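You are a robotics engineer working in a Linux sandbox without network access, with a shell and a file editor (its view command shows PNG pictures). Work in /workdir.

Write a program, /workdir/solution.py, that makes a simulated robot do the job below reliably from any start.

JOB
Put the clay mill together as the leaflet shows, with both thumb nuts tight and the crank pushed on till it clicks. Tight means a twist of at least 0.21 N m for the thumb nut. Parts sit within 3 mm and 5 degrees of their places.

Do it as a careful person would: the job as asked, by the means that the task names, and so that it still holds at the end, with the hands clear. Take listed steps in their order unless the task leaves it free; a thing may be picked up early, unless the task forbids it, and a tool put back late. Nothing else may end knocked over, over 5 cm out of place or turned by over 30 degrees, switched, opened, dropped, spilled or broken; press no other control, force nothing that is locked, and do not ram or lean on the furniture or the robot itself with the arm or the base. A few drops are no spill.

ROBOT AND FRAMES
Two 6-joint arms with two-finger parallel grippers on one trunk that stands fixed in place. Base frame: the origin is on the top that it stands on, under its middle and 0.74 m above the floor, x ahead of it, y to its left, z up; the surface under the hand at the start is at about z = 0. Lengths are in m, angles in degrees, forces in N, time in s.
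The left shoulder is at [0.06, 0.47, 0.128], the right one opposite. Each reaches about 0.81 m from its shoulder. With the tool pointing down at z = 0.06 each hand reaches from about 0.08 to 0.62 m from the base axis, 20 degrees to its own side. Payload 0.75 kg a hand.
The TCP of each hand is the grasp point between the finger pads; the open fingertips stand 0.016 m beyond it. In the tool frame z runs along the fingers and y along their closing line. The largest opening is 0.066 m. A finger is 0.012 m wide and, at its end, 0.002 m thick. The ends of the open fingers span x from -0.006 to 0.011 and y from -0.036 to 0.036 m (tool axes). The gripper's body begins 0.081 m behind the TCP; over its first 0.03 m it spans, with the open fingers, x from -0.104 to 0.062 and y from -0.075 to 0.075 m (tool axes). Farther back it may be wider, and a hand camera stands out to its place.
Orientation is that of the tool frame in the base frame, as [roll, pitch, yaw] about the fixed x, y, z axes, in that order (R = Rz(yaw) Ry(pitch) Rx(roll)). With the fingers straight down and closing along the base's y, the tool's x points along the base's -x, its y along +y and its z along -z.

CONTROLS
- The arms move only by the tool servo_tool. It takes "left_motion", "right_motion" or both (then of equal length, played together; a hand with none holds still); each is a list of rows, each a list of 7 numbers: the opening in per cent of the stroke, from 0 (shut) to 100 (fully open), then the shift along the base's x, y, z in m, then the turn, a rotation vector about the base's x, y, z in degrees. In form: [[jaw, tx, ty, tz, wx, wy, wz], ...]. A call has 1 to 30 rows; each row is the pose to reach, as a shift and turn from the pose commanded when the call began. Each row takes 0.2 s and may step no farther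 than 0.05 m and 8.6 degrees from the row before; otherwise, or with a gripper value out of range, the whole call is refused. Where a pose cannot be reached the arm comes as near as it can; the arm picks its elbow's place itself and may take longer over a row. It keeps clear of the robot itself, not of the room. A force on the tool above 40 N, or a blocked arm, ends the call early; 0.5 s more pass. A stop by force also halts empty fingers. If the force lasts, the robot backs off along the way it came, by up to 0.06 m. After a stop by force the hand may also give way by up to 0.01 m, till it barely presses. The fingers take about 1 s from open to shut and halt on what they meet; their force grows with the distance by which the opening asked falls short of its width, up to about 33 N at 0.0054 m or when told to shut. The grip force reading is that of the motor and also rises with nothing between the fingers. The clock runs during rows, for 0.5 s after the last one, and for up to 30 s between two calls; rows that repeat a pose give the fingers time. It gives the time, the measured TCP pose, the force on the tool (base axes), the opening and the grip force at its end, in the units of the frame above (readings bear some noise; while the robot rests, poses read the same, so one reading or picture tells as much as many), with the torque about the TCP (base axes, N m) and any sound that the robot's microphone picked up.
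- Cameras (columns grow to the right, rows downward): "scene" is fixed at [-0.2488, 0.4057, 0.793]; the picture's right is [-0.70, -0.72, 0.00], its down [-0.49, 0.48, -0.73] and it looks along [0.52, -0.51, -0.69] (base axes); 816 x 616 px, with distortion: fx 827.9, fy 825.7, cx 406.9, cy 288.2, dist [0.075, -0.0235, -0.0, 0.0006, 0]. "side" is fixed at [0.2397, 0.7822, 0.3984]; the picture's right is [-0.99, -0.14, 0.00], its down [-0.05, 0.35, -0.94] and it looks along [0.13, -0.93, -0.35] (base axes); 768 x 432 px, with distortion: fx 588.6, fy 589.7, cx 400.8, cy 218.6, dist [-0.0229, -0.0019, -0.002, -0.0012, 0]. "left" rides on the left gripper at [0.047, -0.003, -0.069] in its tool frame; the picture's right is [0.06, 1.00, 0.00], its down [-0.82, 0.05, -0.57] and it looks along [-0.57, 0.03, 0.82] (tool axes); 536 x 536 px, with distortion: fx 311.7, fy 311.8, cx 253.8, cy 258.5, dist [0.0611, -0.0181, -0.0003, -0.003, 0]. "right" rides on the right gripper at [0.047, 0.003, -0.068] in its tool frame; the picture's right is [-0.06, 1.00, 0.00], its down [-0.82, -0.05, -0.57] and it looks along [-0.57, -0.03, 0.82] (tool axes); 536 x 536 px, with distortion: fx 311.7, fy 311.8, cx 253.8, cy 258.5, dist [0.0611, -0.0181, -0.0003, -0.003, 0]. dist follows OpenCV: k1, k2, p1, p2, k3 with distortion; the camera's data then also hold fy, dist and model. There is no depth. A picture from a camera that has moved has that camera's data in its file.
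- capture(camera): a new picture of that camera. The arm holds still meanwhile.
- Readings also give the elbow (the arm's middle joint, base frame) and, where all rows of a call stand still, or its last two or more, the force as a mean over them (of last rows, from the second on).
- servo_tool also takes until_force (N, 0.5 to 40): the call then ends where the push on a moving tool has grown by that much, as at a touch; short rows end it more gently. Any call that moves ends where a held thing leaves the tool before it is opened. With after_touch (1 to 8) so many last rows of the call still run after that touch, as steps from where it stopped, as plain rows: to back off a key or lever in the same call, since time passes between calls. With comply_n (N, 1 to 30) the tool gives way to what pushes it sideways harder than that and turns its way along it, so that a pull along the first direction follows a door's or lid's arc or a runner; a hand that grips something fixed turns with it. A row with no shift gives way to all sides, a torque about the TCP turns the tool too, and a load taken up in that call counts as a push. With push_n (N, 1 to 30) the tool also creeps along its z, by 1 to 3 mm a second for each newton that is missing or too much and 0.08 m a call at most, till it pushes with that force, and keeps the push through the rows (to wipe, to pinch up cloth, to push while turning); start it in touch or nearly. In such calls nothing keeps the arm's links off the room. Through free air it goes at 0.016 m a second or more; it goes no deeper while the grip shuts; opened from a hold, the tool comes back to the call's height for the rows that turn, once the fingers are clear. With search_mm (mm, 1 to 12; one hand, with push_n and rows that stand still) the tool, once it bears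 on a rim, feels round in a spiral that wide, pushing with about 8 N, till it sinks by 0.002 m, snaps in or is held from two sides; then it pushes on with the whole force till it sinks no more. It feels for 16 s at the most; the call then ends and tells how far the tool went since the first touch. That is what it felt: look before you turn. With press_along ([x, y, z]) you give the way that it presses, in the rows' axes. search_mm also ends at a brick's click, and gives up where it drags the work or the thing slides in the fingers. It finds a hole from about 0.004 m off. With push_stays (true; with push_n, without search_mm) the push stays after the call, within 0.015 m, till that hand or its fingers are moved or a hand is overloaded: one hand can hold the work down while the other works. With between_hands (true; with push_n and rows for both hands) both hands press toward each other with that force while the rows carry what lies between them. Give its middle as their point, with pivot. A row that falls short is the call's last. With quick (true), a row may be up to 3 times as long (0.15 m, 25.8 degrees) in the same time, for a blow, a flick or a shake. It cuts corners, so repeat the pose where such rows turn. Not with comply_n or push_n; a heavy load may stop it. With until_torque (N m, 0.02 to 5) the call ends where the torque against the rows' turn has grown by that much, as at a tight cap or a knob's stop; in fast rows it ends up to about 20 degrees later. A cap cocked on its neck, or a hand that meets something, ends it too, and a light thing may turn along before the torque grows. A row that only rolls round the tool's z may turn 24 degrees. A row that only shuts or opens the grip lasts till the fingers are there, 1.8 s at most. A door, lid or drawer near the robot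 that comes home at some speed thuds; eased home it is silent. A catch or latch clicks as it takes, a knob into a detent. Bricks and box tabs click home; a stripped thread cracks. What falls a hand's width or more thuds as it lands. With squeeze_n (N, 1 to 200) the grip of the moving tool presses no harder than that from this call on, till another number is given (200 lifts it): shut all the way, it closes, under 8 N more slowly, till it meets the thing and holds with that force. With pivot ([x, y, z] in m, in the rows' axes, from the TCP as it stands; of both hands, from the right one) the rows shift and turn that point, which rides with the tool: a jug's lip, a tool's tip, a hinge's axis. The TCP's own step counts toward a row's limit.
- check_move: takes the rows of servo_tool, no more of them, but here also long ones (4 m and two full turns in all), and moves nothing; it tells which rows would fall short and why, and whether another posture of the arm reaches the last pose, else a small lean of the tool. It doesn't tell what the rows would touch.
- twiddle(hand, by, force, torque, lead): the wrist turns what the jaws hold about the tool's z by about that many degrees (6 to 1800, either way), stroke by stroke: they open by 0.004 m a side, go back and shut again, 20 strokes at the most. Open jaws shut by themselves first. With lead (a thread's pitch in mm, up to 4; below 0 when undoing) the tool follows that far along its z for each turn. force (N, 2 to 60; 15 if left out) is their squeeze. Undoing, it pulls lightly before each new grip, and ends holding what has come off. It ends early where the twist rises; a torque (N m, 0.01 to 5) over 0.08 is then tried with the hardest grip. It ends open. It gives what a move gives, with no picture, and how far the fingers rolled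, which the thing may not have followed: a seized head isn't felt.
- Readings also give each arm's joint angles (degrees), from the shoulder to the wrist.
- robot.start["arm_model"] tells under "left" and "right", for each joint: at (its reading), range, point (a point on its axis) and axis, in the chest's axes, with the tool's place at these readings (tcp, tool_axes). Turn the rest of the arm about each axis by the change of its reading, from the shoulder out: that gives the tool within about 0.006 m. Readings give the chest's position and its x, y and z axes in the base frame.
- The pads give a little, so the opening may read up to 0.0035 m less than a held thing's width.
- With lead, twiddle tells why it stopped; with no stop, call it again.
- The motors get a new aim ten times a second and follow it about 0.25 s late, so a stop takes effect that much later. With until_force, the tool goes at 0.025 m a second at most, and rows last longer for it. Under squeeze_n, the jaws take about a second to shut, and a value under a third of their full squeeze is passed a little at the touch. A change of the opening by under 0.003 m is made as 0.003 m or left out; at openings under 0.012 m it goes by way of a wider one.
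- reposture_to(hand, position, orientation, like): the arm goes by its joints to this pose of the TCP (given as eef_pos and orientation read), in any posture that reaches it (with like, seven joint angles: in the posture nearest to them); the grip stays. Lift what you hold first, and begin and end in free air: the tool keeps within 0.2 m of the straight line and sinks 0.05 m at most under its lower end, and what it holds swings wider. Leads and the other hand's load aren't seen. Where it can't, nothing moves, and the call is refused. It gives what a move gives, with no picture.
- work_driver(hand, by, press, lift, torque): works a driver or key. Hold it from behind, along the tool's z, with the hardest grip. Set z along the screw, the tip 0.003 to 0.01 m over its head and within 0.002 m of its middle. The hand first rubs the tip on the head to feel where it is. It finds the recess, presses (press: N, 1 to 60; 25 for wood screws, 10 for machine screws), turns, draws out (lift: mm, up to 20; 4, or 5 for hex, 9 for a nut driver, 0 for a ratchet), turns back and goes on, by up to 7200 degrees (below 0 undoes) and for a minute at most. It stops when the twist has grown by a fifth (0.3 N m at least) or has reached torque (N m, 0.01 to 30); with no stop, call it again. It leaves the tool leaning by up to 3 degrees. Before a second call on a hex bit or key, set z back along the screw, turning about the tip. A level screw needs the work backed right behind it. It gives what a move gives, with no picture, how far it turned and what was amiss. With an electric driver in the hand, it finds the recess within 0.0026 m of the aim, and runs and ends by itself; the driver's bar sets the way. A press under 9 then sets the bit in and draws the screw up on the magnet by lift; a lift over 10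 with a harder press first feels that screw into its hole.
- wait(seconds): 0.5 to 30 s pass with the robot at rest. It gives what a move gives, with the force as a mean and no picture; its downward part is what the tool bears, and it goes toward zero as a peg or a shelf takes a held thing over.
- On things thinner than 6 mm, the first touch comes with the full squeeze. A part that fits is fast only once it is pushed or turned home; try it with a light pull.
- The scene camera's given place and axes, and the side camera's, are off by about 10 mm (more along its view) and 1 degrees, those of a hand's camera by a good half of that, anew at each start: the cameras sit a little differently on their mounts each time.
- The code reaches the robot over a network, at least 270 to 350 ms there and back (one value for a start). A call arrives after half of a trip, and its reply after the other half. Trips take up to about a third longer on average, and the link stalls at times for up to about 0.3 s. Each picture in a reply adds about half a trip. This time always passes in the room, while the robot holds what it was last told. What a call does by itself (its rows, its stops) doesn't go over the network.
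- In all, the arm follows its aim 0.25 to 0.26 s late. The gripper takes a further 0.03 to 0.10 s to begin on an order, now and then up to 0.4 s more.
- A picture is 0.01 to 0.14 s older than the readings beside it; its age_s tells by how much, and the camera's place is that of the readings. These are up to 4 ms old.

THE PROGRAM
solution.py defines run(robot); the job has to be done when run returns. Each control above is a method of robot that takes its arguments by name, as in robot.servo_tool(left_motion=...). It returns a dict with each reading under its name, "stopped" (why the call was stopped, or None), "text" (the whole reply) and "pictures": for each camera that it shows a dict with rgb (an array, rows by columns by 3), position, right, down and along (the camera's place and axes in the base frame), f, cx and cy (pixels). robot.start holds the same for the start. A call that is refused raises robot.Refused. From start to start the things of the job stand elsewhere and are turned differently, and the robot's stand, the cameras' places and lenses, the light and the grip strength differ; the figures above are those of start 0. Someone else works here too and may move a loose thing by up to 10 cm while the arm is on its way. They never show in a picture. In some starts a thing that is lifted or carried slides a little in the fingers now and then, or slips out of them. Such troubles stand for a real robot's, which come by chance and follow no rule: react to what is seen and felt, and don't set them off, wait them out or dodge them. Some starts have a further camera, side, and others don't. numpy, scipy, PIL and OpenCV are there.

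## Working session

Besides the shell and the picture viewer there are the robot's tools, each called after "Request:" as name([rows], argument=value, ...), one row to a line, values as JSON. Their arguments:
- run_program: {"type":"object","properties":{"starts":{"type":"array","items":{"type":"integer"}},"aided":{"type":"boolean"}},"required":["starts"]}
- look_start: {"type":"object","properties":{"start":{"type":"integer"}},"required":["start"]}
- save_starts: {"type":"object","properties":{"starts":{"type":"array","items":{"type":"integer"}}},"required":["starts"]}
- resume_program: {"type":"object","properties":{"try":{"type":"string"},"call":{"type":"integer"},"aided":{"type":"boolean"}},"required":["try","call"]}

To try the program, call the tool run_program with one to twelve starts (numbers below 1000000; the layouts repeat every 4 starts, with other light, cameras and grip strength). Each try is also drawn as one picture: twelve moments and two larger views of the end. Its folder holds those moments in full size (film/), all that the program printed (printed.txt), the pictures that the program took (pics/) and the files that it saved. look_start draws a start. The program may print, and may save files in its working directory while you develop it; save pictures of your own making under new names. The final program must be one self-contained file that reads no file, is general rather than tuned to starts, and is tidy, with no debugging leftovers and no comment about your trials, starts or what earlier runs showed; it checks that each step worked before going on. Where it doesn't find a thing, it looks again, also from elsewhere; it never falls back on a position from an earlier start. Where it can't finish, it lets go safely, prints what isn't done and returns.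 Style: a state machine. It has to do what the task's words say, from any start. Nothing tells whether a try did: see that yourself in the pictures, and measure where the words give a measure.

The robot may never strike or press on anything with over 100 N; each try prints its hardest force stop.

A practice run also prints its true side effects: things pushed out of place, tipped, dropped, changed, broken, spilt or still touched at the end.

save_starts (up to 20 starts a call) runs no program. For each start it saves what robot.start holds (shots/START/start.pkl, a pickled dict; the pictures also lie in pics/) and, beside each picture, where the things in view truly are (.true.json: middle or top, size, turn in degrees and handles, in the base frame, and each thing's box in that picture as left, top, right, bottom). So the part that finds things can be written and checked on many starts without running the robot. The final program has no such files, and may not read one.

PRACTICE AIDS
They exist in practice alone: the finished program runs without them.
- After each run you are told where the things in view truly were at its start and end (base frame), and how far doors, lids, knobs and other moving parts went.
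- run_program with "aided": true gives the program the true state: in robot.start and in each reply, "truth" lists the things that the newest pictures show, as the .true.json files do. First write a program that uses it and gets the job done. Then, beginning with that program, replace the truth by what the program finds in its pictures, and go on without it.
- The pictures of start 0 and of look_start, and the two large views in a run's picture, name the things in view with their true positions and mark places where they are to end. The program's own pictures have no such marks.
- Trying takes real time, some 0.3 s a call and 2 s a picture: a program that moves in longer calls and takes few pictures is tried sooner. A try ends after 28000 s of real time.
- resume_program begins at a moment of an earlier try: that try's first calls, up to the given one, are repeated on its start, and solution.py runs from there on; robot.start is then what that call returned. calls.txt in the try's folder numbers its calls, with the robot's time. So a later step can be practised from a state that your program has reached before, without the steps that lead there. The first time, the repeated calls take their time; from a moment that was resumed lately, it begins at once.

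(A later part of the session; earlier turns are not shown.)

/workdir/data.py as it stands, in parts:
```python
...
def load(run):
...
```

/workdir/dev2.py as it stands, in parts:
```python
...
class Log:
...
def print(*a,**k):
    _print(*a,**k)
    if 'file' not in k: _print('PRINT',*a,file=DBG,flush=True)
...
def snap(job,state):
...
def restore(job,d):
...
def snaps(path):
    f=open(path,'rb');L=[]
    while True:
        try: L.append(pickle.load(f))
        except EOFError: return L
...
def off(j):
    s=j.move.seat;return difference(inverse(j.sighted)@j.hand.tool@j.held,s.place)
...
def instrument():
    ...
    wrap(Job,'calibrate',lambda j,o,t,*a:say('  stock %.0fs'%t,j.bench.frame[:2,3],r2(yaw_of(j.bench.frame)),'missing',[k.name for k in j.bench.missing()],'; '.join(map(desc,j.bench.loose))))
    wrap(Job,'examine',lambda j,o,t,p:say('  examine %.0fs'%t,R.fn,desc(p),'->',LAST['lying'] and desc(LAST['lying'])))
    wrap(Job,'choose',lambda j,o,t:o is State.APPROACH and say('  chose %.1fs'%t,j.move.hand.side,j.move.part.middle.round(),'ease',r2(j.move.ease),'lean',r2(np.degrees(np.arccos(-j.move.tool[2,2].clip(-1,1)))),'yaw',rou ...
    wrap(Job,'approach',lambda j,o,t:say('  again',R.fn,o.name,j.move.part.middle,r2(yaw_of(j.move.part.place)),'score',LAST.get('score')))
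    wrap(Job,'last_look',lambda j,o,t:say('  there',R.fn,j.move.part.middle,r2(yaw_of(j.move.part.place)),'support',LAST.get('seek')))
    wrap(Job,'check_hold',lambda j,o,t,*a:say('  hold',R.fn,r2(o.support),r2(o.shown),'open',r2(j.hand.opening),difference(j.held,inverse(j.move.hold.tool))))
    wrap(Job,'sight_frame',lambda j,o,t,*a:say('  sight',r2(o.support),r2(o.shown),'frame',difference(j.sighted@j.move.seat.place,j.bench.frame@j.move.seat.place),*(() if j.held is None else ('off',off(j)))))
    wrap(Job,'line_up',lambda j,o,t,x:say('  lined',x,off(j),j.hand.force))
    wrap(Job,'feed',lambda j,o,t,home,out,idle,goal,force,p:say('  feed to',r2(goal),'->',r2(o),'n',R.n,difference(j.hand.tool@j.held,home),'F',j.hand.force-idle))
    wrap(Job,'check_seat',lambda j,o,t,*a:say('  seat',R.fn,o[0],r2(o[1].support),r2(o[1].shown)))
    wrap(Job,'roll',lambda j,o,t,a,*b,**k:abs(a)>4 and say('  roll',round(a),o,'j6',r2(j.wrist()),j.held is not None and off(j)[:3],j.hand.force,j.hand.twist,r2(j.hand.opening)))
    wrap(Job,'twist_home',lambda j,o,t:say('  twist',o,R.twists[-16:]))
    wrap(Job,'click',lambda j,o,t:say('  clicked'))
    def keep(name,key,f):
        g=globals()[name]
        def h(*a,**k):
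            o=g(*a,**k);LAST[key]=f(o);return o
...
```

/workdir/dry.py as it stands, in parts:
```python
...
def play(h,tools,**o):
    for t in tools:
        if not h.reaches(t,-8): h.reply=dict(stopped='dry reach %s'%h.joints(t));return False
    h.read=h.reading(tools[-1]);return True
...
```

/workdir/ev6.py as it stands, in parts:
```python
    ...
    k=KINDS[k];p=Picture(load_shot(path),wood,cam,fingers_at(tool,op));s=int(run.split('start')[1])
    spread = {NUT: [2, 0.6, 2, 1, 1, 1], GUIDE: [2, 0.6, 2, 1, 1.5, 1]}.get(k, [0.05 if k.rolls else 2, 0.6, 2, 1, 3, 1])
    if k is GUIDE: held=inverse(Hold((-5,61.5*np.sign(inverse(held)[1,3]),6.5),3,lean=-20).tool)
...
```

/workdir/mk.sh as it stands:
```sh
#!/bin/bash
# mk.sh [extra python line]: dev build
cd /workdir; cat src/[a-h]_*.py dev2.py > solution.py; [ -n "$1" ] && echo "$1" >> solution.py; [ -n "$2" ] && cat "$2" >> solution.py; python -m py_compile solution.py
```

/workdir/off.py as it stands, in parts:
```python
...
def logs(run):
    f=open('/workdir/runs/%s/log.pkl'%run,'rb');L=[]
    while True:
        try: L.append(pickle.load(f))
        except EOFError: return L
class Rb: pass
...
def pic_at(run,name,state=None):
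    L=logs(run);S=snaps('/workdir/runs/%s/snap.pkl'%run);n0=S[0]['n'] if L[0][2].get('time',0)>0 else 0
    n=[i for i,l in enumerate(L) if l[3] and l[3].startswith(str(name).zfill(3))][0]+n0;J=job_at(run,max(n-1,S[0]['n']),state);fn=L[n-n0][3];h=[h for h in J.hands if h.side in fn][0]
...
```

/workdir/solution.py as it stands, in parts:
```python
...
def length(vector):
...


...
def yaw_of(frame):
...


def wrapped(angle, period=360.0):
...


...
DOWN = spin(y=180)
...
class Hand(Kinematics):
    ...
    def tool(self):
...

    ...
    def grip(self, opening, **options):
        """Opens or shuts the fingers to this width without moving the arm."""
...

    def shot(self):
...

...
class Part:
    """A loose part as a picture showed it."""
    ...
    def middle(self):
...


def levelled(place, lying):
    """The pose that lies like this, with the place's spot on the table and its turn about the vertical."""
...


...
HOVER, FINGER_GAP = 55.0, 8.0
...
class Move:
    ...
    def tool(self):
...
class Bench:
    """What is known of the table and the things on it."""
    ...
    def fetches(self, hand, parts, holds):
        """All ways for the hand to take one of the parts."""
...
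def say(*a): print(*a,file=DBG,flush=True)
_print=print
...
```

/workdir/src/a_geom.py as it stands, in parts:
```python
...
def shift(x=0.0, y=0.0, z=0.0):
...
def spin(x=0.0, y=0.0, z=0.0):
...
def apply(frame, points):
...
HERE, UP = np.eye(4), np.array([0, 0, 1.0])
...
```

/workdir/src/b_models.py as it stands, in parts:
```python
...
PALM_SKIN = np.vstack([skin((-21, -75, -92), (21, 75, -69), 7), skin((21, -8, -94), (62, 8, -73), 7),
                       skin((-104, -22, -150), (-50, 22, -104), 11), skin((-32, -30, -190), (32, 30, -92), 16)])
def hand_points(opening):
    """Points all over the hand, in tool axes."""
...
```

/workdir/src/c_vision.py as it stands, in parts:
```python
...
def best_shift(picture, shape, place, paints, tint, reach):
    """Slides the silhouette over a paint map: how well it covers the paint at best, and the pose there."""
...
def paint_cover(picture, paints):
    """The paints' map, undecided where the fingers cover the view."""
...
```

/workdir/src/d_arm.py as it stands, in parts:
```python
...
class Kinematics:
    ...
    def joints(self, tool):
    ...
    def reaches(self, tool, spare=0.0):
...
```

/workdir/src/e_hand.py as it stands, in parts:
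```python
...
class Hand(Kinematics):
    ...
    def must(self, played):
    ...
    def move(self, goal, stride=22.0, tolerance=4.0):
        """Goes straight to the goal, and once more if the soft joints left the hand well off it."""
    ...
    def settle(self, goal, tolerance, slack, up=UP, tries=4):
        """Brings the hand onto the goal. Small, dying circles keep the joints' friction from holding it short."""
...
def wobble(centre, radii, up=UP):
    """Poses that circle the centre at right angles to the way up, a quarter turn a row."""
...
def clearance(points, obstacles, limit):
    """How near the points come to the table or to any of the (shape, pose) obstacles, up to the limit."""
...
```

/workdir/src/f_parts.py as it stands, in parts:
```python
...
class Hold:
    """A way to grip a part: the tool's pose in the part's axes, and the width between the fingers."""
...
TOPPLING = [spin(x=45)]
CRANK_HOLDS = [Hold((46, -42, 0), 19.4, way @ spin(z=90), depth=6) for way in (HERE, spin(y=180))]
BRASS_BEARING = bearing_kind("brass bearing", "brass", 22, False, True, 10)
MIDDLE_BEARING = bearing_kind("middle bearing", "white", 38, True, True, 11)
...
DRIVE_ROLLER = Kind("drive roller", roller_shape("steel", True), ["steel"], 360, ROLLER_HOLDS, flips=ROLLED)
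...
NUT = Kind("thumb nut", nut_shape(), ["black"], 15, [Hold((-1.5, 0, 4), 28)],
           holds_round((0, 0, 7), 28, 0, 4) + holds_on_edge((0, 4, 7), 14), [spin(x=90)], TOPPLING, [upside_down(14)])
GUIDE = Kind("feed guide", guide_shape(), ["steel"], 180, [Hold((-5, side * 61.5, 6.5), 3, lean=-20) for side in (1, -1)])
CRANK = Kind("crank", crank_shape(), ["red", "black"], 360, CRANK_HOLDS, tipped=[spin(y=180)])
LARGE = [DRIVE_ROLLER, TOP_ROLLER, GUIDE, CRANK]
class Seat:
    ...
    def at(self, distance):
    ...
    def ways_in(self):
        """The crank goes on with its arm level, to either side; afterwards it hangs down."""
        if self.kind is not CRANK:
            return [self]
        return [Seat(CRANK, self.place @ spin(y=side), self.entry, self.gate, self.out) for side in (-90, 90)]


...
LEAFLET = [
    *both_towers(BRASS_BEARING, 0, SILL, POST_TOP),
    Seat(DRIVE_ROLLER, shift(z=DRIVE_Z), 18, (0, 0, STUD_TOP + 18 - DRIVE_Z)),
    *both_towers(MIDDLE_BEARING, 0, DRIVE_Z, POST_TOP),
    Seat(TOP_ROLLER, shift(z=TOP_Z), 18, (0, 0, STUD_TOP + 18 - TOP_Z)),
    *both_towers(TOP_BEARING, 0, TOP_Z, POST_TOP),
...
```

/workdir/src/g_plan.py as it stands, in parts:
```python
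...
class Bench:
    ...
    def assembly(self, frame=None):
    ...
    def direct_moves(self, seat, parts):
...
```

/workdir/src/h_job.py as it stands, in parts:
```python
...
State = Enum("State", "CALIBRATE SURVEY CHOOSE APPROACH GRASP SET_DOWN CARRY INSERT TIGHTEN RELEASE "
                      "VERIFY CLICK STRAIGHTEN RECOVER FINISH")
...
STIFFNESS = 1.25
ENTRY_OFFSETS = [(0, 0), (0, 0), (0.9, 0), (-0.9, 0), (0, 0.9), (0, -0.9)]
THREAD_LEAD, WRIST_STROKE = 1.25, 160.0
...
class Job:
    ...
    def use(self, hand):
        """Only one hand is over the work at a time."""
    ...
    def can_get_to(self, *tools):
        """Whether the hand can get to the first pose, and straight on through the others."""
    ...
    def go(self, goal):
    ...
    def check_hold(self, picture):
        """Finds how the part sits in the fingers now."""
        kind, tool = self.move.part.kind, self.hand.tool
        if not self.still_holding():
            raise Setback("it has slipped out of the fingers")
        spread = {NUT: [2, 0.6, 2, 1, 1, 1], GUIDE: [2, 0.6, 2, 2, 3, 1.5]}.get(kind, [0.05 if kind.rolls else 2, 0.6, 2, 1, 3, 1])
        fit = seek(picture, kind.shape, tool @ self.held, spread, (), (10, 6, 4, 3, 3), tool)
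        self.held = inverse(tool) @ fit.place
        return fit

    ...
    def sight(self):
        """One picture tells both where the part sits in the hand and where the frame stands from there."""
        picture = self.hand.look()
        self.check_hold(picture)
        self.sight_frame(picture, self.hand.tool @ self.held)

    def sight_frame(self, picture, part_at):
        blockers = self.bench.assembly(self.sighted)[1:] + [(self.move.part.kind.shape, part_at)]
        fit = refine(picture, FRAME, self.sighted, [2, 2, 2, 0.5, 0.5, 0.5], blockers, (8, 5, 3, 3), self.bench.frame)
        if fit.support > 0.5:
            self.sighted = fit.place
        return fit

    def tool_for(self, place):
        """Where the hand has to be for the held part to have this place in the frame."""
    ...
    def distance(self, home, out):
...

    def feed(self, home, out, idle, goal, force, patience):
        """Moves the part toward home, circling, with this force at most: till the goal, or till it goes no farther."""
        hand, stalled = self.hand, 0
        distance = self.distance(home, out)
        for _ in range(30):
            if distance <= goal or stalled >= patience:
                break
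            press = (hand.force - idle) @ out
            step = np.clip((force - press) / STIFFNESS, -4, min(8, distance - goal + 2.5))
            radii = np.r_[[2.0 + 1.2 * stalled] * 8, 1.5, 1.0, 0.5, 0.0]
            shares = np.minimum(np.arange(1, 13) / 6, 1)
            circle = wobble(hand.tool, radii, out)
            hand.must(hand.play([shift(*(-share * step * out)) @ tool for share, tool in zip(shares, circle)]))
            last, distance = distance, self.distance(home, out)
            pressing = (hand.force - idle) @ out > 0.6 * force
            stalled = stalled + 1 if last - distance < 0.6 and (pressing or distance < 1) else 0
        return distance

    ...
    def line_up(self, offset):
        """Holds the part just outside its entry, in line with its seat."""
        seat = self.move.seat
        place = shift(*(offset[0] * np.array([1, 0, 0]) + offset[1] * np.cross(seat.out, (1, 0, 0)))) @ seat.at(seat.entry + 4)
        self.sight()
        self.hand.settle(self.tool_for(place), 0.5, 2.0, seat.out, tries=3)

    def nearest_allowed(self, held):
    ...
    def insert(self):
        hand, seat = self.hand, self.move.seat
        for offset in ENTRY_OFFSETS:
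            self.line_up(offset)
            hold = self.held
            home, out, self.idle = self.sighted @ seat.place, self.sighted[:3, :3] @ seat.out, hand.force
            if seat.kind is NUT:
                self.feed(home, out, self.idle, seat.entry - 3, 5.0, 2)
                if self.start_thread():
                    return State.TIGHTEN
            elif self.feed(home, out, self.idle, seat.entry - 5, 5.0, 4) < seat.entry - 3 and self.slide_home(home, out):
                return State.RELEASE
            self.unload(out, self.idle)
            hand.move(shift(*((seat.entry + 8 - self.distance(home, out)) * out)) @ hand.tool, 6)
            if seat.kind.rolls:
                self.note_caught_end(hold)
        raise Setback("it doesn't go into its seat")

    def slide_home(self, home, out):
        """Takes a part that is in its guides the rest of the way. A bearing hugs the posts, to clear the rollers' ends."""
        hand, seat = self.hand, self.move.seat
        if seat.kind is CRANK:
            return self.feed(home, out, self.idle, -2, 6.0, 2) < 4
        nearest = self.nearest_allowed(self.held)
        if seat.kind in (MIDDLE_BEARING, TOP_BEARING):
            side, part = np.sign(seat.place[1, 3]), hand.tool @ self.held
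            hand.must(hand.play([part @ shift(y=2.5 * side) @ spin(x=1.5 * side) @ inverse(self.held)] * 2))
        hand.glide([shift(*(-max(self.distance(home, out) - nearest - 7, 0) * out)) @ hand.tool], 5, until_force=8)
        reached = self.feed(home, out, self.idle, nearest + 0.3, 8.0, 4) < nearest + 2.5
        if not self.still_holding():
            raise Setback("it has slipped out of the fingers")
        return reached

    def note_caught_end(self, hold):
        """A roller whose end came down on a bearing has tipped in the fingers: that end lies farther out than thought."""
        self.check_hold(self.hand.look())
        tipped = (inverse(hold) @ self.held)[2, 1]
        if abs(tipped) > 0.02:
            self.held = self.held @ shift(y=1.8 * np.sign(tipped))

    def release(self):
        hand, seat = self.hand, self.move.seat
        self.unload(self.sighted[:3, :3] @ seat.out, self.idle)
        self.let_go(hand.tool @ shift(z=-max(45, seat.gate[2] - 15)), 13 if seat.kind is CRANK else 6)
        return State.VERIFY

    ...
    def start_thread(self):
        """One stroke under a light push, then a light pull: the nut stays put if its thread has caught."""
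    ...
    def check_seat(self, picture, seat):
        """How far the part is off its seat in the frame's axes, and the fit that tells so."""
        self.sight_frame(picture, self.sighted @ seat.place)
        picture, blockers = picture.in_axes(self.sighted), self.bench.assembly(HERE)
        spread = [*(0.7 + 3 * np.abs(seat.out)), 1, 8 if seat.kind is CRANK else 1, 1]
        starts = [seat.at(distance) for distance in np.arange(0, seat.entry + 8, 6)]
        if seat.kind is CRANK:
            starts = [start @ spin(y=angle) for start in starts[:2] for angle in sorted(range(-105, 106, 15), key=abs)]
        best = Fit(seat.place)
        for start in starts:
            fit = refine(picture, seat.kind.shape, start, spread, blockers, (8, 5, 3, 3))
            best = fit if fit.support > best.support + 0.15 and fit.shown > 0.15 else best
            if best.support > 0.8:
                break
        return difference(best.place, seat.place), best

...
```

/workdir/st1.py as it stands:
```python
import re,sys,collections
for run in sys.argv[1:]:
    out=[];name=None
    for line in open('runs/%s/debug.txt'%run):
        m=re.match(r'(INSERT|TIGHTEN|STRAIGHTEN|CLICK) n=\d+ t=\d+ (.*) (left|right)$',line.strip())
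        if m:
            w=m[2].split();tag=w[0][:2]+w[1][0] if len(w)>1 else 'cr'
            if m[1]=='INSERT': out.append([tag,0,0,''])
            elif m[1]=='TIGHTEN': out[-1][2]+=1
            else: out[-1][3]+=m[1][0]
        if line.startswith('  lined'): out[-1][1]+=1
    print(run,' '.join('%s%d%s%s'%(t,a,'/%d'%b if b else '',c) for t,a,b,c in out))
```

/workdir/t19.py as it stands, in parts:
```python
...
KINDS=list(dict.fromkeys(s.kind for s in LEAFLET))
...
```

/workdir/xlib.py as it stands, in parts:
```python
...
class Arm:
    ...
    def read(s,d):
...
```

View /workdir/v/a.png

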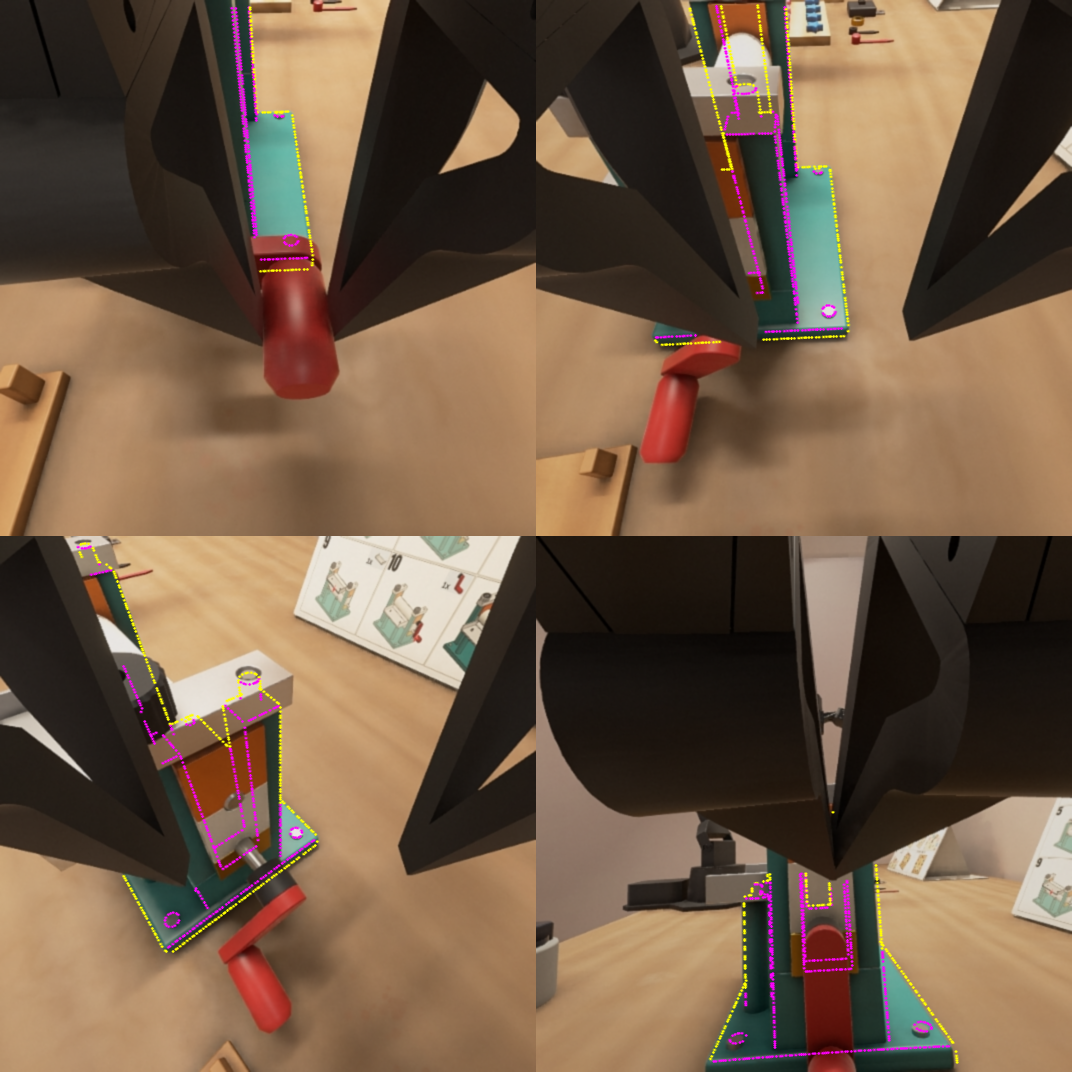

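```bash
cd /workdir; for s in 20 21 22 23 24 25 26 27; do echo == $s; grep -n "PRINT Setback\|heard: [^s]" runs/017_start$s/debug.txt | cut -c1-150 | head -14; done; export OPENBLAS_NUM_THREADS=1; python st1.py 017_start2{1,2,3,4,5,6,7} | tail -30
cat > t23.py <<'E'
from off import *
for s in (22,23,24,25,27):
    L=logs('017_start%d'%s);T={}
    for l in L:
        for t in l[2].get('truth',[]): T[t['name']]=t
    print(s,[(n,np.round(np.array(T[n]['centre'])*1000,1).tolist(),np.round(np.array(T[n]['size'])*1000,1).tolist(),T[n]['yaw']) for n in T if n in('crank','drive roller','top roller') or 'frame' in n])
print(CRANK.shape.middle,DRIVE_ROLLER.shape.middle)
E
python t23.py
```

```text
== 20
63:PRINT Setback at drive roller, in SURVEY: it isn't to be seen
67:PRINT Setback at drive roller, in SURVEY: it isn't to be seen
71:PRINT Setback at drive roller, in SURVEY: it isn't to be seen
75:PRINT Setback at drive roller, in SURVEY: it isn't to be seen
79:PRINT Setback at drive roller, in SURVEY: it isn't to be seen
83:PRINT Setback at drive roller, in SURVEY: it isn't to be seen
87:PRINT Setback at drive roller, in SURVEY: it isn't to be seen
91:PRINT Setback at drive roller, in SURVEY: it isn't to be seen
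95:PRINT Setback at drive roller, in SURVEY: it isn't to be seen
99:PRINT Setback at drive roller, in SURVEY: it isn't to be seen
103:PRINT Setback at drive roller, in SURVEY: it isn't to be seen
107:PRINT Setback at drive roller, in SURVEY: it isn't to be seen
111:PRINT Setback at drive roller, in SURVEY: it isn't to be seen
== 21
212:   !![593 servo_tool] ['heard: thud', 'stopped in row 11 (left hand): the held thing left the tool; the commanded pose is now the measured one']
213:PRINT Setback at bridge bar (right), in SET_DOWN: the left arm stopped on its way: stopped in row 11 (left hand): the held thing left the tool; th
416:PRINT Setback at feed guide, in INSERT: it doesn't go into its seat
420:PRINT Setback at feed guide, in SET_DOWN: the right arm stopped on its way: stopped in row 11 (right hand): the held thing left the tool; the comm
465:PRINT Setback at feed guide, in INSERT: the right arm stopped on its way: stopped in row 5 (right hand): the force on the tool passed its limit at
527:PRINT Setback at crank, in INSERT: it doesn't go into its seat
564:PRINT Setback at crank, in VERIFY: it isn't in its seat
579:PRINT Setback at crank, in CHOOSE: no hand can take it
595:PRINT Setback at crank, in CHOOSE: no hand can take it
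603:PRINT Setback at crank, in SURVEY: it isn't to be seen
607:PRINT Setback at crank, in SURVEY: it isn't to be seen
611:PRINT Setback at crank, in SURVEY: it isn't to be seen
615:PRINT Setback at crank, in SURVEY: it isn't to be seen
619:PRINT Setback at crank, in SURVEY: it isn't to be seen
== 22
419:PRINT Setback at feed guide, in INSERT: it doesn't go into its seat
== 23
30:PRINT Setback at brass bearing (left), in GRASP: the left arm stopped on its way: stopped in row 7 (left hand): the held thing left the tool; the c
172:PRINT Setback at top bearing (right), in GRASP: the right arm stopped on its way: stopped in row 8 (right hand): the held thing left the tool; the
192:PRINT Setback at top bearing (right), in GRASP: the right arm stopped on its way: stopped in row 10 (right hand): the held thing left the tool; th
== 24
== 25
407:PRINT Setback at feed guide, in INSERT: it doesn't go into its seat
447:PRINT Setback at feed guide, in INSERT: it doesn't go into its seat
488:PRINT Setback at feed guide, in INSERT: it doesn't go into its seat
== 26
415:PRINT Setback at feed guide, in INSERT: it doesn't go into its seat
448:PRINT Setback at feed guide, in VERIFY: it isn't in its seat
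467:PRINT Setback at feed guide, in GRASP: the fingers don't get down beside it
484:PRINT Setback at feed guide, in GRASP: the fingers don't get down beside it
500:PRINT Setback at feed guide, in GRASP: the fingers don't get down beside it
520:PRINT Setback at feed guide, in GRASP: the fingers don't get down beside it
538:PRINT Setback at feed guide, in GRASP: the fingers don't get down beside it
558:PRINT Setback at feed guide, in GRASP: the fingers don't get down beside it
577:PRINT Setback at feed guide, in GRASP: the right arm stopped on its way: stopped in row 3 (right hand): the force on the tool passed its limit at 
597:PRINT Setback at feed guide, in GRASP: the fingers don't get down beside it
615:PRINT Setback at feed guide, in GRASP: the fingers don't get down beside it
635:PRINT Setback at feed guide, in GRASP: the fingers don't get down beside it
654:PRINT Setback at feed guide, in GRASP: the right arm stopped on its way: stopped in row 4 (right hand): the force on the tool passed its limit at 
== 27
017_start21 brb1 brb1 drr1 mib1 mib1 tor1 tob1 tob1 brb1 brb1 thn1/6 thn1/6 feg6 feg5 feg1 cr6 cr3
017_start22 brb1 brb1 drr2 mib1 mib1 tor1 tob1 tob1 brb1 brb1 thn1/6 thn1/6 feg6 feg2 cr1C
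017_start23 brb1 brb1 drr1 mib1 mib1 tor1 tob1 tob1 brb1 brb1 thn1/6 thn1/6 feg2 cr3C
017_start24 brb1 brb1 drr2 mib1 mib1 tor1 tob1 tob1 brb1 brb1 thn1/6 thn1/6 feg3 cr1C
017_start25 brb1 brb1 drr1 mib1 mib1 tor1 tob1 tob1 brb1 brb2 thn1/6 thn1/6 feg6 feg6 feg6 feg1 cr2C
017_start26 brb1 brb1 drr1 mib1 mib1 tor1 tob1 tob1 brb1 brb1 thn1/6 thn1/6 feg6 feg2
017_start27 brb1 brb1 drr1 mib2 mib1 tor1 tob1 tob1 brb1 brb1 thn1/6 thn2/6 feg1 cr1C
22 [('drive roller', [279.0, -20.0, 72.0], [36.0, 36.0, 216.0], 0.0), ('top roller', [280.0, -9.0, 110.0], [36.0, 36.0, 194.0], 180.0), ('crank', [279.0, -144.0, 49.0], [66.0, 20.0, 62.0], 2.0)]
23 [('drive roller', [280.0, -20.0, 72.0], [36.0, 36.0, 216.0], 0.0), ('top roller', [280.0, -11.0, 110.0], [36.0, 36.0, 194.0], 0.0), ('crank', [280.0, -144.0, 49.0], [66.0, 20.0, 62.0], 4.0)]
24 [('drive roller', [280.0, -120.0, 72.0], [36.0, 36.0, 216.0], 0.0), ('top roller', [280.0, -111.0, 110.0], [36.0, 36.0, 194.0], 180.0), ('crank', [280.0, -244.0, 49.0], [66.0, 20.0, 62.0], 174.0)]
25 [('drive roller', [280.0, -20.0, 72.0], [36.0, 36.0, 216.0], 0.0), ('top roller', [280.0, -11.0, 110.0], [36.0, 36.0, 194.0], 0.0), ('crank', [280.0, -144.0, 49.0], [66.0, 20.0, 62.0], 4.0)]
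27 [('drive roller', [280.0, -20.0, 72.0], [36.0, 36.0, 216.0], 0.0), ('top roller', [281.0, -9.0, 110.0], [36.0, 36.0, 194.0], 0.0), ('crank', [280.0, -144.0, 49.0], [66.0, 20.0, 62.0], 179.0)]
[ 22.9  -31.15  -0.  ] [  0.  -11.1   0. ]
```

```bash
cd /workdir; export OPENBLAS_NUM_THREADS=1; python - <<'E'
import re
def sub(f,a,b):
    s=open(f).read(); assert s.count(a)==1,(f,a,s.count(a)); open(f,'w').write(s.replace(a,b))
f='src/f_parts.py'
sub(f,'CRANK_HOLDS = [Hold((46, -42, 0), 19.4, way @ spin(z=90), depth=6) for way in (HERE, spin(y=180))]\n',
 '''EITHER_FACE, LEANS = (HERE, spin(x=180)), (-45, -30, -15, 0, 15, 30, 45)
CRANK_HOLDS = [Hold((22, -20, 0), 8, face, depth=6) for face in EITHER_FACE]
CRANK_SPARES = [Hold(point, width, face @ spin(z=yaw + flip), lean, 2) for face in EITHER_FACE for flip in (0, 180) for lean in LEANS
                for point, width, yaw in (((22, -20, 0), 8, 0), ((46, -42, 0), 19.4, 90))]
GUIDE_HOLDS = [Hold((0, side * 61.5, 6.5), 3, lean=-20) for side in (1, -1)]
GUIDE_SPARES = [Hold((0, side * 61.5, 10), 3, lean=lean) for side in (1, -1) for lean in LEANS]
''')
sub(f,'[Hold((-5, side * 61.5, 6.5), 3, lean=-20) for side in (1, -1)])','GUIDE_HOLDS, GUIDE_SPARES)')
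sub(f,'360, CRANK_HOLDS, tipped','360, CRANK_HOLDS, CRANK_SPARES, tipped')
sub(f,'''"""The crank goes on with its arm level, to either side; afterwards it hangs down."""''','''"""The crank goes on with its arm aslant, to either side; afterwards it hangs down."""''')
sub(f,'for side in (-90, 90)]','for side in (-50, 50)]')
E
cat > t24.py <<'E'
from off import *
for run in ('017_start22','017_start24'):
    S=snaps('runs/%s/snap.pkl'%run);n=[d['n'] for d in S if d['state']=='CHOOSE' and d['todo'][:1]==[13]][0]
    L=logs(run);st=pickle.load(open('/workdir/shots/0/start.pkl','rb'));r=Rb();r.start=st;J=Job(r)
    d=[d for d in S if d['n']==n][-1];d.pop('move');restore(J,d);b=J.bench;h=J.hands[0]
    for side in (-60,-55,-50,-45,-40,40,45,50,55,60):
        place=LEAFLET[13].place@spin(y=side);hold=CRANK.holds[side>0]
        out=[]
        for dist in (40,3):
            t=b.frame@shift(y=-dist)@place@hold.tool;out+=[h.joints(t).round(),h.reaches(t,4)]
        t=shift(y=-3)@place@hold.tool
        print(side,*out,[round(clearance(apply(t,hand_points(o)),b.assembly(HERE),30),1) for o in (8,15)],round(clearance(apply(t,PALM_SKIN),b.assembly(HERE),30),1))
    for hold in GUIDE.holds:
        t=LEAFLET[12].place@hold.tool;print('guide',[round(clearance(apply(t,hand_points(o)),b.assembly(HERE)[:-1],30),1) for o in (3,15)])
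    print([(m.hand.side,round(m.ease,1)) for m in b.direct_moves(LEAFLET[13],b.loose)])
E
python t24.py
```

```text
-60 [39. 26. 90. 22. 88. 37.] True [43. 30. 83. 23. 90. 41.] True [np.float64(3.4), np.float64(2.7)] 9.4
-55 [38. 28. 88. 24. 92. 36.] True [41. 33. 80. 26. 94. 40.] True [np.float64(6.2), np.float64(2.7)] 15.0
-50 [37. 31. 85. 27. 96. 35.] True [40. 36. 78. 28. 98. 39.] True [np.float64(6.2), np.float64(3.2)] 20.2
-45 [ 36.  34.  83.  29. 100.  35.] True [ 40.  38.  75.  31. 102.  39.] True [np.float64(6.7), np.float64(4.2)] 25.0
-40 [ 35.  37.  81.  31. 104.  34.] True [ 39.  41.  73.  34. 105.  39.] True [np.float64(7.7), np.float64(5.2)] 26.0
40 [ 81.   8. 131. -63.  56. -49.] True [ 82.  13. 123. -61.  58. -52.] True [np.float64(3.2), np.float64(3.2)] 3.2
45 [ 79.   6. 130. -57.  53. -56.] True [ 80.  11. 122. -55.  55. -58.] True [np.float64(5.4), np.float64(4.2)] 5.4
50 [ 76.   4. 129. -51.  51. -64.] True [ 78.  10. 121. -49.  53. -66.] True [np.float64(6.2), np.float64(3.2)] 8.0
55 [ 74.   3. 127. -43.  50. -72.] True [ 76.   9. 120. -42.  52. -73.] True [np.float64(6.2), np.float64(2.7)] 9.6
60 [ 71.   2. 126. -36.  49. -81.] True [ 73.   8. 118. -35.  52. -81.] True [np.float64(3.4), np.float64(2.7)] 9.4
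guide [np.float64(4.4), np.float64(4.5)]
guide [np.float64(4.4), np.float64(4.5)]
[('right', np.float64(16.9))]
-60 [ 28.  17. 103.  15.  88.  25.] True [33. 21. 98. 17. 89. 29.] True [np.float64(3.4), np.float64(2.7)] 9.4
-55 [ 28.  21. 101.  16.  92.  24.] True [32. 24. 96. 19. 93. 28.] True [np.float64(6.2), np.float64(2.7)] 15.0
-50 [27. 24. 98. 18. 96. 23.] True [31. 27. 93. 20. 97. 27.] True [np.float64(6.2), np.float64(3.2)] 20.2
-45 [ 26.  27.  96.  19. 100.  22.] True [ 30.  30.  91.  22. 101.  26.] True [np.float64(6.7), np.float64(4.2)] 25.0
-40 [ 25.  30.  94.  21. 104.  22.] True [ 29.  33.  89.  24. 105.  26.] True [np.float64(7.7), np.float64(5.2)] 26.0
40 [ 75.  -6. 151. -73.  52. -46.] True [ 77.  -1. 144. -71.  54. -47.] True [np.float64(3.2), np.float64(3.2)] 3.2
45 [ 72.  -9. 149. -66.  49. -56.] True [ 75.  -3. 142. -64.  51. -56.] True [np.float64(5.4), np.float64(4.2)] 5.4
50 [ 69. -11. 147. -58.  46. -67.] True [ 72.  -5. 141. -56.  48. -66.] True [np.float64(6.2), np.float64(3.2)] 8.0
55 [ 65. -13. 145. -49.  45. -78.] True [ 69.  -6. 139. -48.  47. -76.] True [np.float64(6.2), np.float64(2.7)] 9.6
60 [ 62. -13. 143. -40.  45. -89.] True [ 66.  -7. 137. -39.  47. -86.] True [np.float64(3.4), np.float64(2.7)] 9.4
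guide [np.float64(4.4), np.float64(4.5)]
guide [np.float64(4.4), np.float64(4.5)]
[('right', np.float64(36.4))]
```

```bash
cd /workdir; cat > ed.py <<'E'
def sub(f,a,b):
    f='/workdir/src/'+f if '/' not in f else f
    s=open(f).read(); assert s.count(a)==1,(f,a,s.count(a)); open(f,'w').write(s.replace(a,b))
E
python - <<'E'
from ed import sub
f='f_parts.py'
sub(f,'for side in (-50, 50)]','for side in (-45, 52)]')
sub(f,'3, lean=-20) for side','3, lean=-23) for side')
f='h_job.py'
sub(f,'ENTRY_OFFSETS = [(0, 0), (0, 0), (0.9, 0), (-0.9, 0), (0, 0.9), (0, -0.9)]',
 'ENTRY_OFFSETS = [(0, 0), (0, 0), (1, 0), (-1, 0), (0, 1), (0, -1)]\nFIRM_FRAME, LOOSE_FRAME = [0.35, 0.35, 0.2, 0.09, 0.09, 0.09], [2, 2, 2, 0.5, 0.5, 0.5]')
sub(f,'GUIDE: [2, 0.6, 2, 2, 3, 1.5]}','GUIDE: [2, 0.6, 2, 1, 1.5, 1]}')
sub(f,'''        self.sight_frame(picture, self.hand.tool @ self.held)

    def sight_frame(self, picture, part_at):''','''        self.sight_frame(picture, self.hand.tool @ self.held, LOOSE_FRAME if self.move.part.kind is NUT else FIRM_FRAME)

    def sight_frame(self, picture, part_at, spread):''')
sub(f,'self.sighted, [2, 2, 2, 0.5, 0.5, 0.5], blockers','self.sighted, spread, blockers')
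sub(f,'self.sight_frame(picture, self.sighted @ seat.place)','self.sight_frame(picture, self.sighted @ seat.place, LOOSE_FRAME)')
sub(f,'''    def feed(self, home, out, idle, goal, force, patience):
        """Moves the part toward home, circling, with this force at most: till the goal, or till it goes no farther."""''',
'''    def feed(self, home, out, idle, goal, force, patience, guided=np.inf):
        """Moves the part toward home, circling, with this force at most: till the goal, or till it goes no farther.

        Farther out than the distance where its guides take over, it is steered along the line to home."""''')
sub(f,'''            circle = wobble(hand.tool, radii, out)
            hand.must(hand.play([shift(*(-share * step * out)) @ tool for share, tool in zip(shares, circle)]))
''','''            aside = home[:3, 3] + distance * out - (hand.tool @ self.held)[:3, 3]
            way = 0.8 * aside * (distance > guided) - step * out
            hand.must(hand.play([shift(*(share * way)) @ tool for share, tool in zip(shares, wobble(hand.tool, radii, out))]))
''')
sub(f,'''        """Holds the part just outside its entry, in line with its seat."""
        seat = self.move.seat
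        place = shift(*(offset[0] * np.array([1, 0, 0]) + offset[1] * np.cross(seat.out, (1, 0, 0)))) @ seat.at(seat.entry + 4)
        self.sight()
        self.hand.settle(self.tool_for(place), 0.5, 2.0, seat.out, tries=3)
''','''        """Holds the part just outside its entry, this far off the line to its seat; gives the pose that it is aimed at."""
        seat = self.move.seat
        aside = shift(*(offset[0] * np.array([1, 0, 0]) + offset[1] * np.cross(seat.out, (1, 0, 0))))
        self.sight()
        self.hand.settle(self.tool_for(aside @ seat.at(seat.entry + 4)), 0.5, 2.0, seat.out, tries=3)
        return self.sighted @ aside @ seat.place
''')
sub(f,'''        for offset in ENTRY_OFFSETS:
            self.line_up(offset)
            hold = self.held
            home, out, self.idle = self.sighted @ seat.place, self.sighted[:3, :3] @ seat.out, hand.force
            if seat.kind is NUT:
                self.feed(home, out, self.idle, seat.entry - 3, 5.0, 2)
                if self.start_thread():
                    return State.TIGHTEN
            elif self.feed(home, out, self.idle, seat.entry - 5, 5.0, 4) < seat.entry - 3 and self.slide_home(home, out):
                return State.RELEASE
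''','''        boldness = 1 + 0.7 * (self.setbacks[len(self.todo)] % 3)
        for offset in ENTRY_OFFSETS:
            home = self.line_up(boldness * np.array(offset))
            hold, out, self.idle = self.held, self.sighted[:3, :3] @ seat.out, hand.force
            if seat.kind is NUT:
                self.feed(home, out, self.idle, seat.entry - 3, 5.0, 2)
                if self.start_thread():
                    return State.TIGHTEN
            elif self.feed(home, out, self.idle, seat.entry - 5, 5.0, 4, seat.entry - 2.5) < seat.entry - 3:
                if self.slide_home(home, out) and self.seen_home():
                    return State.RELEASE
''')
sub(f,'return self.feed(home, out, self.idle, -2, 6.0, 2) < 4','return self.feed(home, out, self.idle, 0, 6.0, 3) < 8')
sub(f,'''    def note_caught_end(self, hold):''','''    def seen_home(self):
        """The guide and the crank would fall if let go beside their pins, so a picture has to show them home first."""
        seat = self.move.seat
        if seat.kind not in (GUIDE, CRANK):
            return True
        self.sight()
        return self.distance(self.sighted @ seat.place, self.sighted[:3, :3] @ seat.out) < 0.4 * seat.entry + 2 * (seat.kind is CRANK)

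    def note_caught_end(self, hold):''')
sub(f,'13 if seat.kind is CRANK else 6)','3.5 if seat.kind is CRANK else 6)')
sub(f,'''            starts = [start @ spin(y=angle) for start in starts[:2] for angle in sorted(range(-105, 106, 15), key=abs)]
''','''            swung = [start @ spin(y=angle) for start in starts[:2] for angle in range(-100, 101, 4)]
            red = paint_cover(picture, ["red"])
            starts = sorted(swung, key=lambda start: -best_shift(picture, CRANK.shape, start, ["red"], red, 2)[0])[:8]
''')
E
sed -i 's/def h(\*a,\*\*k):/def h(*a,**k):/; s/lambda j,o,t,home,out,idle,goal,force,p:say/lambda j,o,t,home,out,idle,goal,*a:say/' dev2.py
cat > t25.py <<'E'
from off import *
for run,ns in (('017_start22',(1405,1413,1420,1447)),('017_start25',(1591,1599,1606,1629)),('017_start27',(1284,1292,1299))):
  for n in ns:
    J,h,p=pic_at(run,n);t=time.time();miss,fit=J.check_seat(p,LEAFLET[13]);print(run,n,miss,round(fit.support,2),round(fit.shown,2),round(time.time()-t,2))
E
OPENBLAS_NUM_THREADS=1 python t25.py
```

```text
017_start22 1405 [-0.26 -2.8  -0.45  0.78 38.31  0.36] 0.69 0.62 0.41
017_start22 1413 [ 0.96 -8.73 -0.45  8.13 38.59 -0.62] 0.87 1.0 0.26
017_start22 1420 [-0.41 -6.64 -0.06  0.27 37.34 -0.37] 0.41 1.0 0.33
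017_start22 1447 [-0.98 -3.84  0.63 -0.3  -0.11 -0.71] 0.86 0.52 0.28
017_start25 1591 [ 0.7  -7.26 -0.46  1.09 -4.78  1.03] 0.58 0.74 0.38
017_start25 1599 [ 1.04 -5.23 -0.06  0.54 -2.82  1.  ] 0.6 1.0 0.4
017_start25 1606 [ 0.4  -5.67 -0.31  1.82 -4.47  1.54] 0.5 1.0 0.31
017_start25 1629 [ 0.1  -2.86  0.28 -0.23 -0.1   0.18] 0.81 0.62 0.31
017_start27 1284 [-0.21 -7.05 -0.01  0.98 -5.54  1.23] 0.63 0.56 0.38
017_start27 1292 [ 0.06 -7.7  -0.3   4.15 -3.93  1.89] 0.8 1.0 0.26
017_start27 1299 [-0.22 -7.96 -0.28  4.88 -4.58  1.22] 0.83 1.0 0.21
```

```bash
cd /workdir; cat > t26.py <<'E'
from off import *
for s in (22,23,24,25,27):
    L=logs('017_start%d'%s);i=[k for k,l in enumerate(L) if 'snap' in str(l[2].get('heard'))][0]
    print(s,[(round(l[2]['right_eef_pos'][1]*1000,1),l[2]['right_contact_force'][1]) for l in L[i-12:i+1]])
E
OPENBLAS_NUM_THREADS=1 python t26.py
```

```text
22 [(-166.2, -1.8), (-162.6, -1.3), (-160.7, -2.8), (-158.0, -3.1), (-156.4, -3.8), (-156.2, -6.6), (-156.0, -7.6), (-155.8, -8.4), (-155.8, -9.9), (-155.4, -13.8), (-155.4, -17.4), (-155.1, -17.4), (-154.6, -20.6)]
23 [(-193.8, 1.1), (-165.7, -1.5), (-164.3, -1.9), (-158.5, -0.3), (-157.8, 0.6), (-157.1, -3.2), (-154.1, -2.8), (-151.3, -3.0), (-150.1, -3.8), (-149.6, -5.8), (-149.4, -8.4), (-149.4, -8.1), (-148.3, -10.5)]
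24 [(-295.0, 0.8), (-267.5, -0.4), (-261.2, -0.4), (-261.1, -1.0), (-260.9, -2.9), (-257.0, -1.2), (-254.8, -1.7), (-252.0, -0.9), (-251.1, -3.1), (-250.8, -5.8), (-250.9, -7.8), (-250.6, -10.1), (-249.5, -12.0)]
25 [(-172.1, -0.8), (-165.9, 0.8), (-166.6, -0.9), (-165.7, -2.2), (-163.3, -2.3), (-161.0, -2.1), (-158.2, -2.2), (-156.7, -3.8), (-156.6, -6.1), (-156.3, -9.0), (-155.9, -10.1), (-155.9, -11.5), (-154.7, -14.4)]
27 [(-165.0, -0.7), (-158.7, 0.4), (-160.2, 0.4), (-159.5, -1.0), (-158.0, -3.1), (-154.9, -3.1), (-153.0, -3.3), (-150.1, -2.6), (-149.9, -5.6), (-149.9, -6.0), (-149.4, -8.4), (-149.2, -10.6), (-148.3, -12.2)]
```

```bash
cd /workdir; python - <<'E'
from ed import sub
f='h_job.py'
sub(f,'spread = [*(0.7 + 3 * np.abs(seat.out)), 1, 8 if seat.kind is CRANK else 1, 1]','spread = [0.7, 3.7, 0.7, 4, 6, 2] if seat.kind is CRANK else [0.7, 0.7, 3.7, 1, 1, 1]')
E
cat t19.py; cat > ex10.py <<'E'

def true_parts():
    R.f.flush();f=open('log.pkl','rb');out=[]
    K={k.name:k for k in KINDS}
    while True:
        try: l=pickle.load(f)
        except EOFError: break
        for t in l[2].get('truth',[]):
            if t['name'] in K:
                k=K[t['name']];c=np.array(t['centre'])*1000;y=t['yaw']
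                T=shift(*c)@spin(z=y if k.rolls or k is CRANK else y+90)@shift(*-k.shape.middle)
                if not any(p.kind is k and length(p.middle[:2]-c[:2])<5 for p in out): out.append(Part(k,levelled(T,k.lyings[0]),1.0,np.zeros(3)))
    return out
def tour(self):
    snap(self,State.CHOOSE)
    b=self.bench;found=b.loose;b.loose=true_parts()
    for p in b.loose:
        if p.kind in (CRANK,DRIVE_ROLLER):
            q=[x for x in found if x.kind is p.kind and length(x.middle-p.middle)<15]
            if q and abs(wrapped(yaw_of(q[0].place)-yaw_of(p.place)))>90: p.place=shift(*p.middle)@spin(z=180)@shift(*-p.middle)@p.place
    _print('found',len(found),'missing',[p.kind.name for p in b.loose if not any(x.kind is p.kind and length(x.middle-p.middle)<15 for x in found)])
    plan=[]
    for p in b.loose:
        moves=sorted([m for h in self.hands for m in b.fetches(h,[p],p.kind.holds)],key=lambda m:-m.ease)
        if moves: plan.append(moves[0])
    plan.sort(key=lambda m:(m.hand is not self.hand,m.part.middle[1]))
    for m in plan:
        try:
            self.move=m;self.use(m.hand);hand=m.hand;part=m.part
            hand.grip(m.hold.width+2*FINGER_GAP);view=m.tool@shift(z=-HOVER)
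            if part.kind.rolls:
                views=[part.place@spin(z=yaw)@DOWN@shift(-18,0,-back) for back in (78,120) for yaw in (0,180)]
                views.sort(key=lambda other:other[2,3]+0.2*abs(hand.joints(other)[5]))
                view=next((other for other in views if self.can_get_to(other)),view)
            self.go(view);hand.shot();say('DS hover',R.fn,b.loose.index(part),part.kind.name)
            self.go(m.tool@shift(z=-30));hand.shot();say('DS near',R.fn,b.loose.index(part),part.kind.name)
        except Setback as e: say('DS fail',e)
    snap(self,State.CHOOSE)
    return None
Job.survey=Job.choose=tour
_spot=Bench.spot
E
./mk.sh "" ex10.py; tail -5 solution.py
```

```text
from off import *
KINDS=list(dict.fromkeys(s.kind for s in LEAFLET))
def first_pictures(run,side=None):
    "calibration pictures of a run with the true poses of the parts in the robot's calibrated axes"
    L=logs(run);d=snaps('runs/%s/snap.pkl'%run)[0]
    st=pickle.load(open('/workdir/shots/0/start.pkl','rb'));r=Rb();r.start=st;J=Job(r);restore(J,d)
    off=J.bench.frame@shift(-280,110 if int(run.split('start')[1])%4==0 else 10);tr=[];P=[]
    for n,l in enumerate(L[:d['n']]):
        for t in l[2].get('truth',[]):
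            if t['name'] in SH and not any(a==t['name'] and length((off@true_pose(t))[:2,3]-b[:2,3])<8 for a,b in tr): tr.append((t['name'],off@true_pose(t)))
        if 'left_eef_pos' in l[2]: last=l[2]
        if l[3] and (side or '_') in l[3]:
            h=J.hands['left' in l[3]];h.note(last);shot=load_shot('runs/%s/pics/%s'%(run,l[3]));h.read=camera_of(shot)@inverse(h.told);p=h.picture(shot,h.read,h.opening);p.name=l[3]
            if h.opening>60: P.append(p)
    return J,tr,P
if __name__=='__main__':
    ims=[]
    for s in (20,24,22,26):
        J,tr,P=first_pictures('017_start%d'%s,'right');T=dict(tr)['drive roller']
        best=sorted(P,key=lambda p:-Edges(p,DRIVE_ROLLER.shape,T,[]).points.shape[0])[:2]
        for p in best:
            c=p.project(apply(T,[(0,0,0)]))[0];x,y=np.clip(c-130,0,536-260).astype(int);print(s,p.name,end='; ')
            ims+=[cv2.resize(cv2.rotate(i[y:y+260,x:x+260],cv2.ROTATE_180),None,fx=1.4,fy=1.4) for i in (p.rgb[...,::-1].astype(np.uint8),cv2.cvtColor((255*p.paint('steel')).astype(np.uint8),cv2.COLOR_GRAY2BGR))]
    grid(ims,4)
        except Setback as e: say('DS fail',e)
    snap(self,State.CHOOSE)
    return None
Job.survey=Job.choose=tour
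_spot=Bench.spot
```

```bash
cd /workdir; python - <<'E'
from ed import sub
f='/workdir/ex10.py'
sub(f,'def true_parts():','def true_parts(frame):\n    off=frame@shift(-280,110 if frame[1,3]<-60 else 10)')
sub(f,"T=shift(*c)@spin","T=off@shift(*c)@spin")
sub(f,"length(p.middle[:2]-c[:2])<5","length(p.middle[:2]-apply(off,c)[:2])<5")
sub(f,"true_parts()\n    for p","true_parts(b.frame)\n    for p")
sub(f,"_spot=Bench.spot\n","")
E
./mk.sh "" ex10.py
```

```text
(no output)
```

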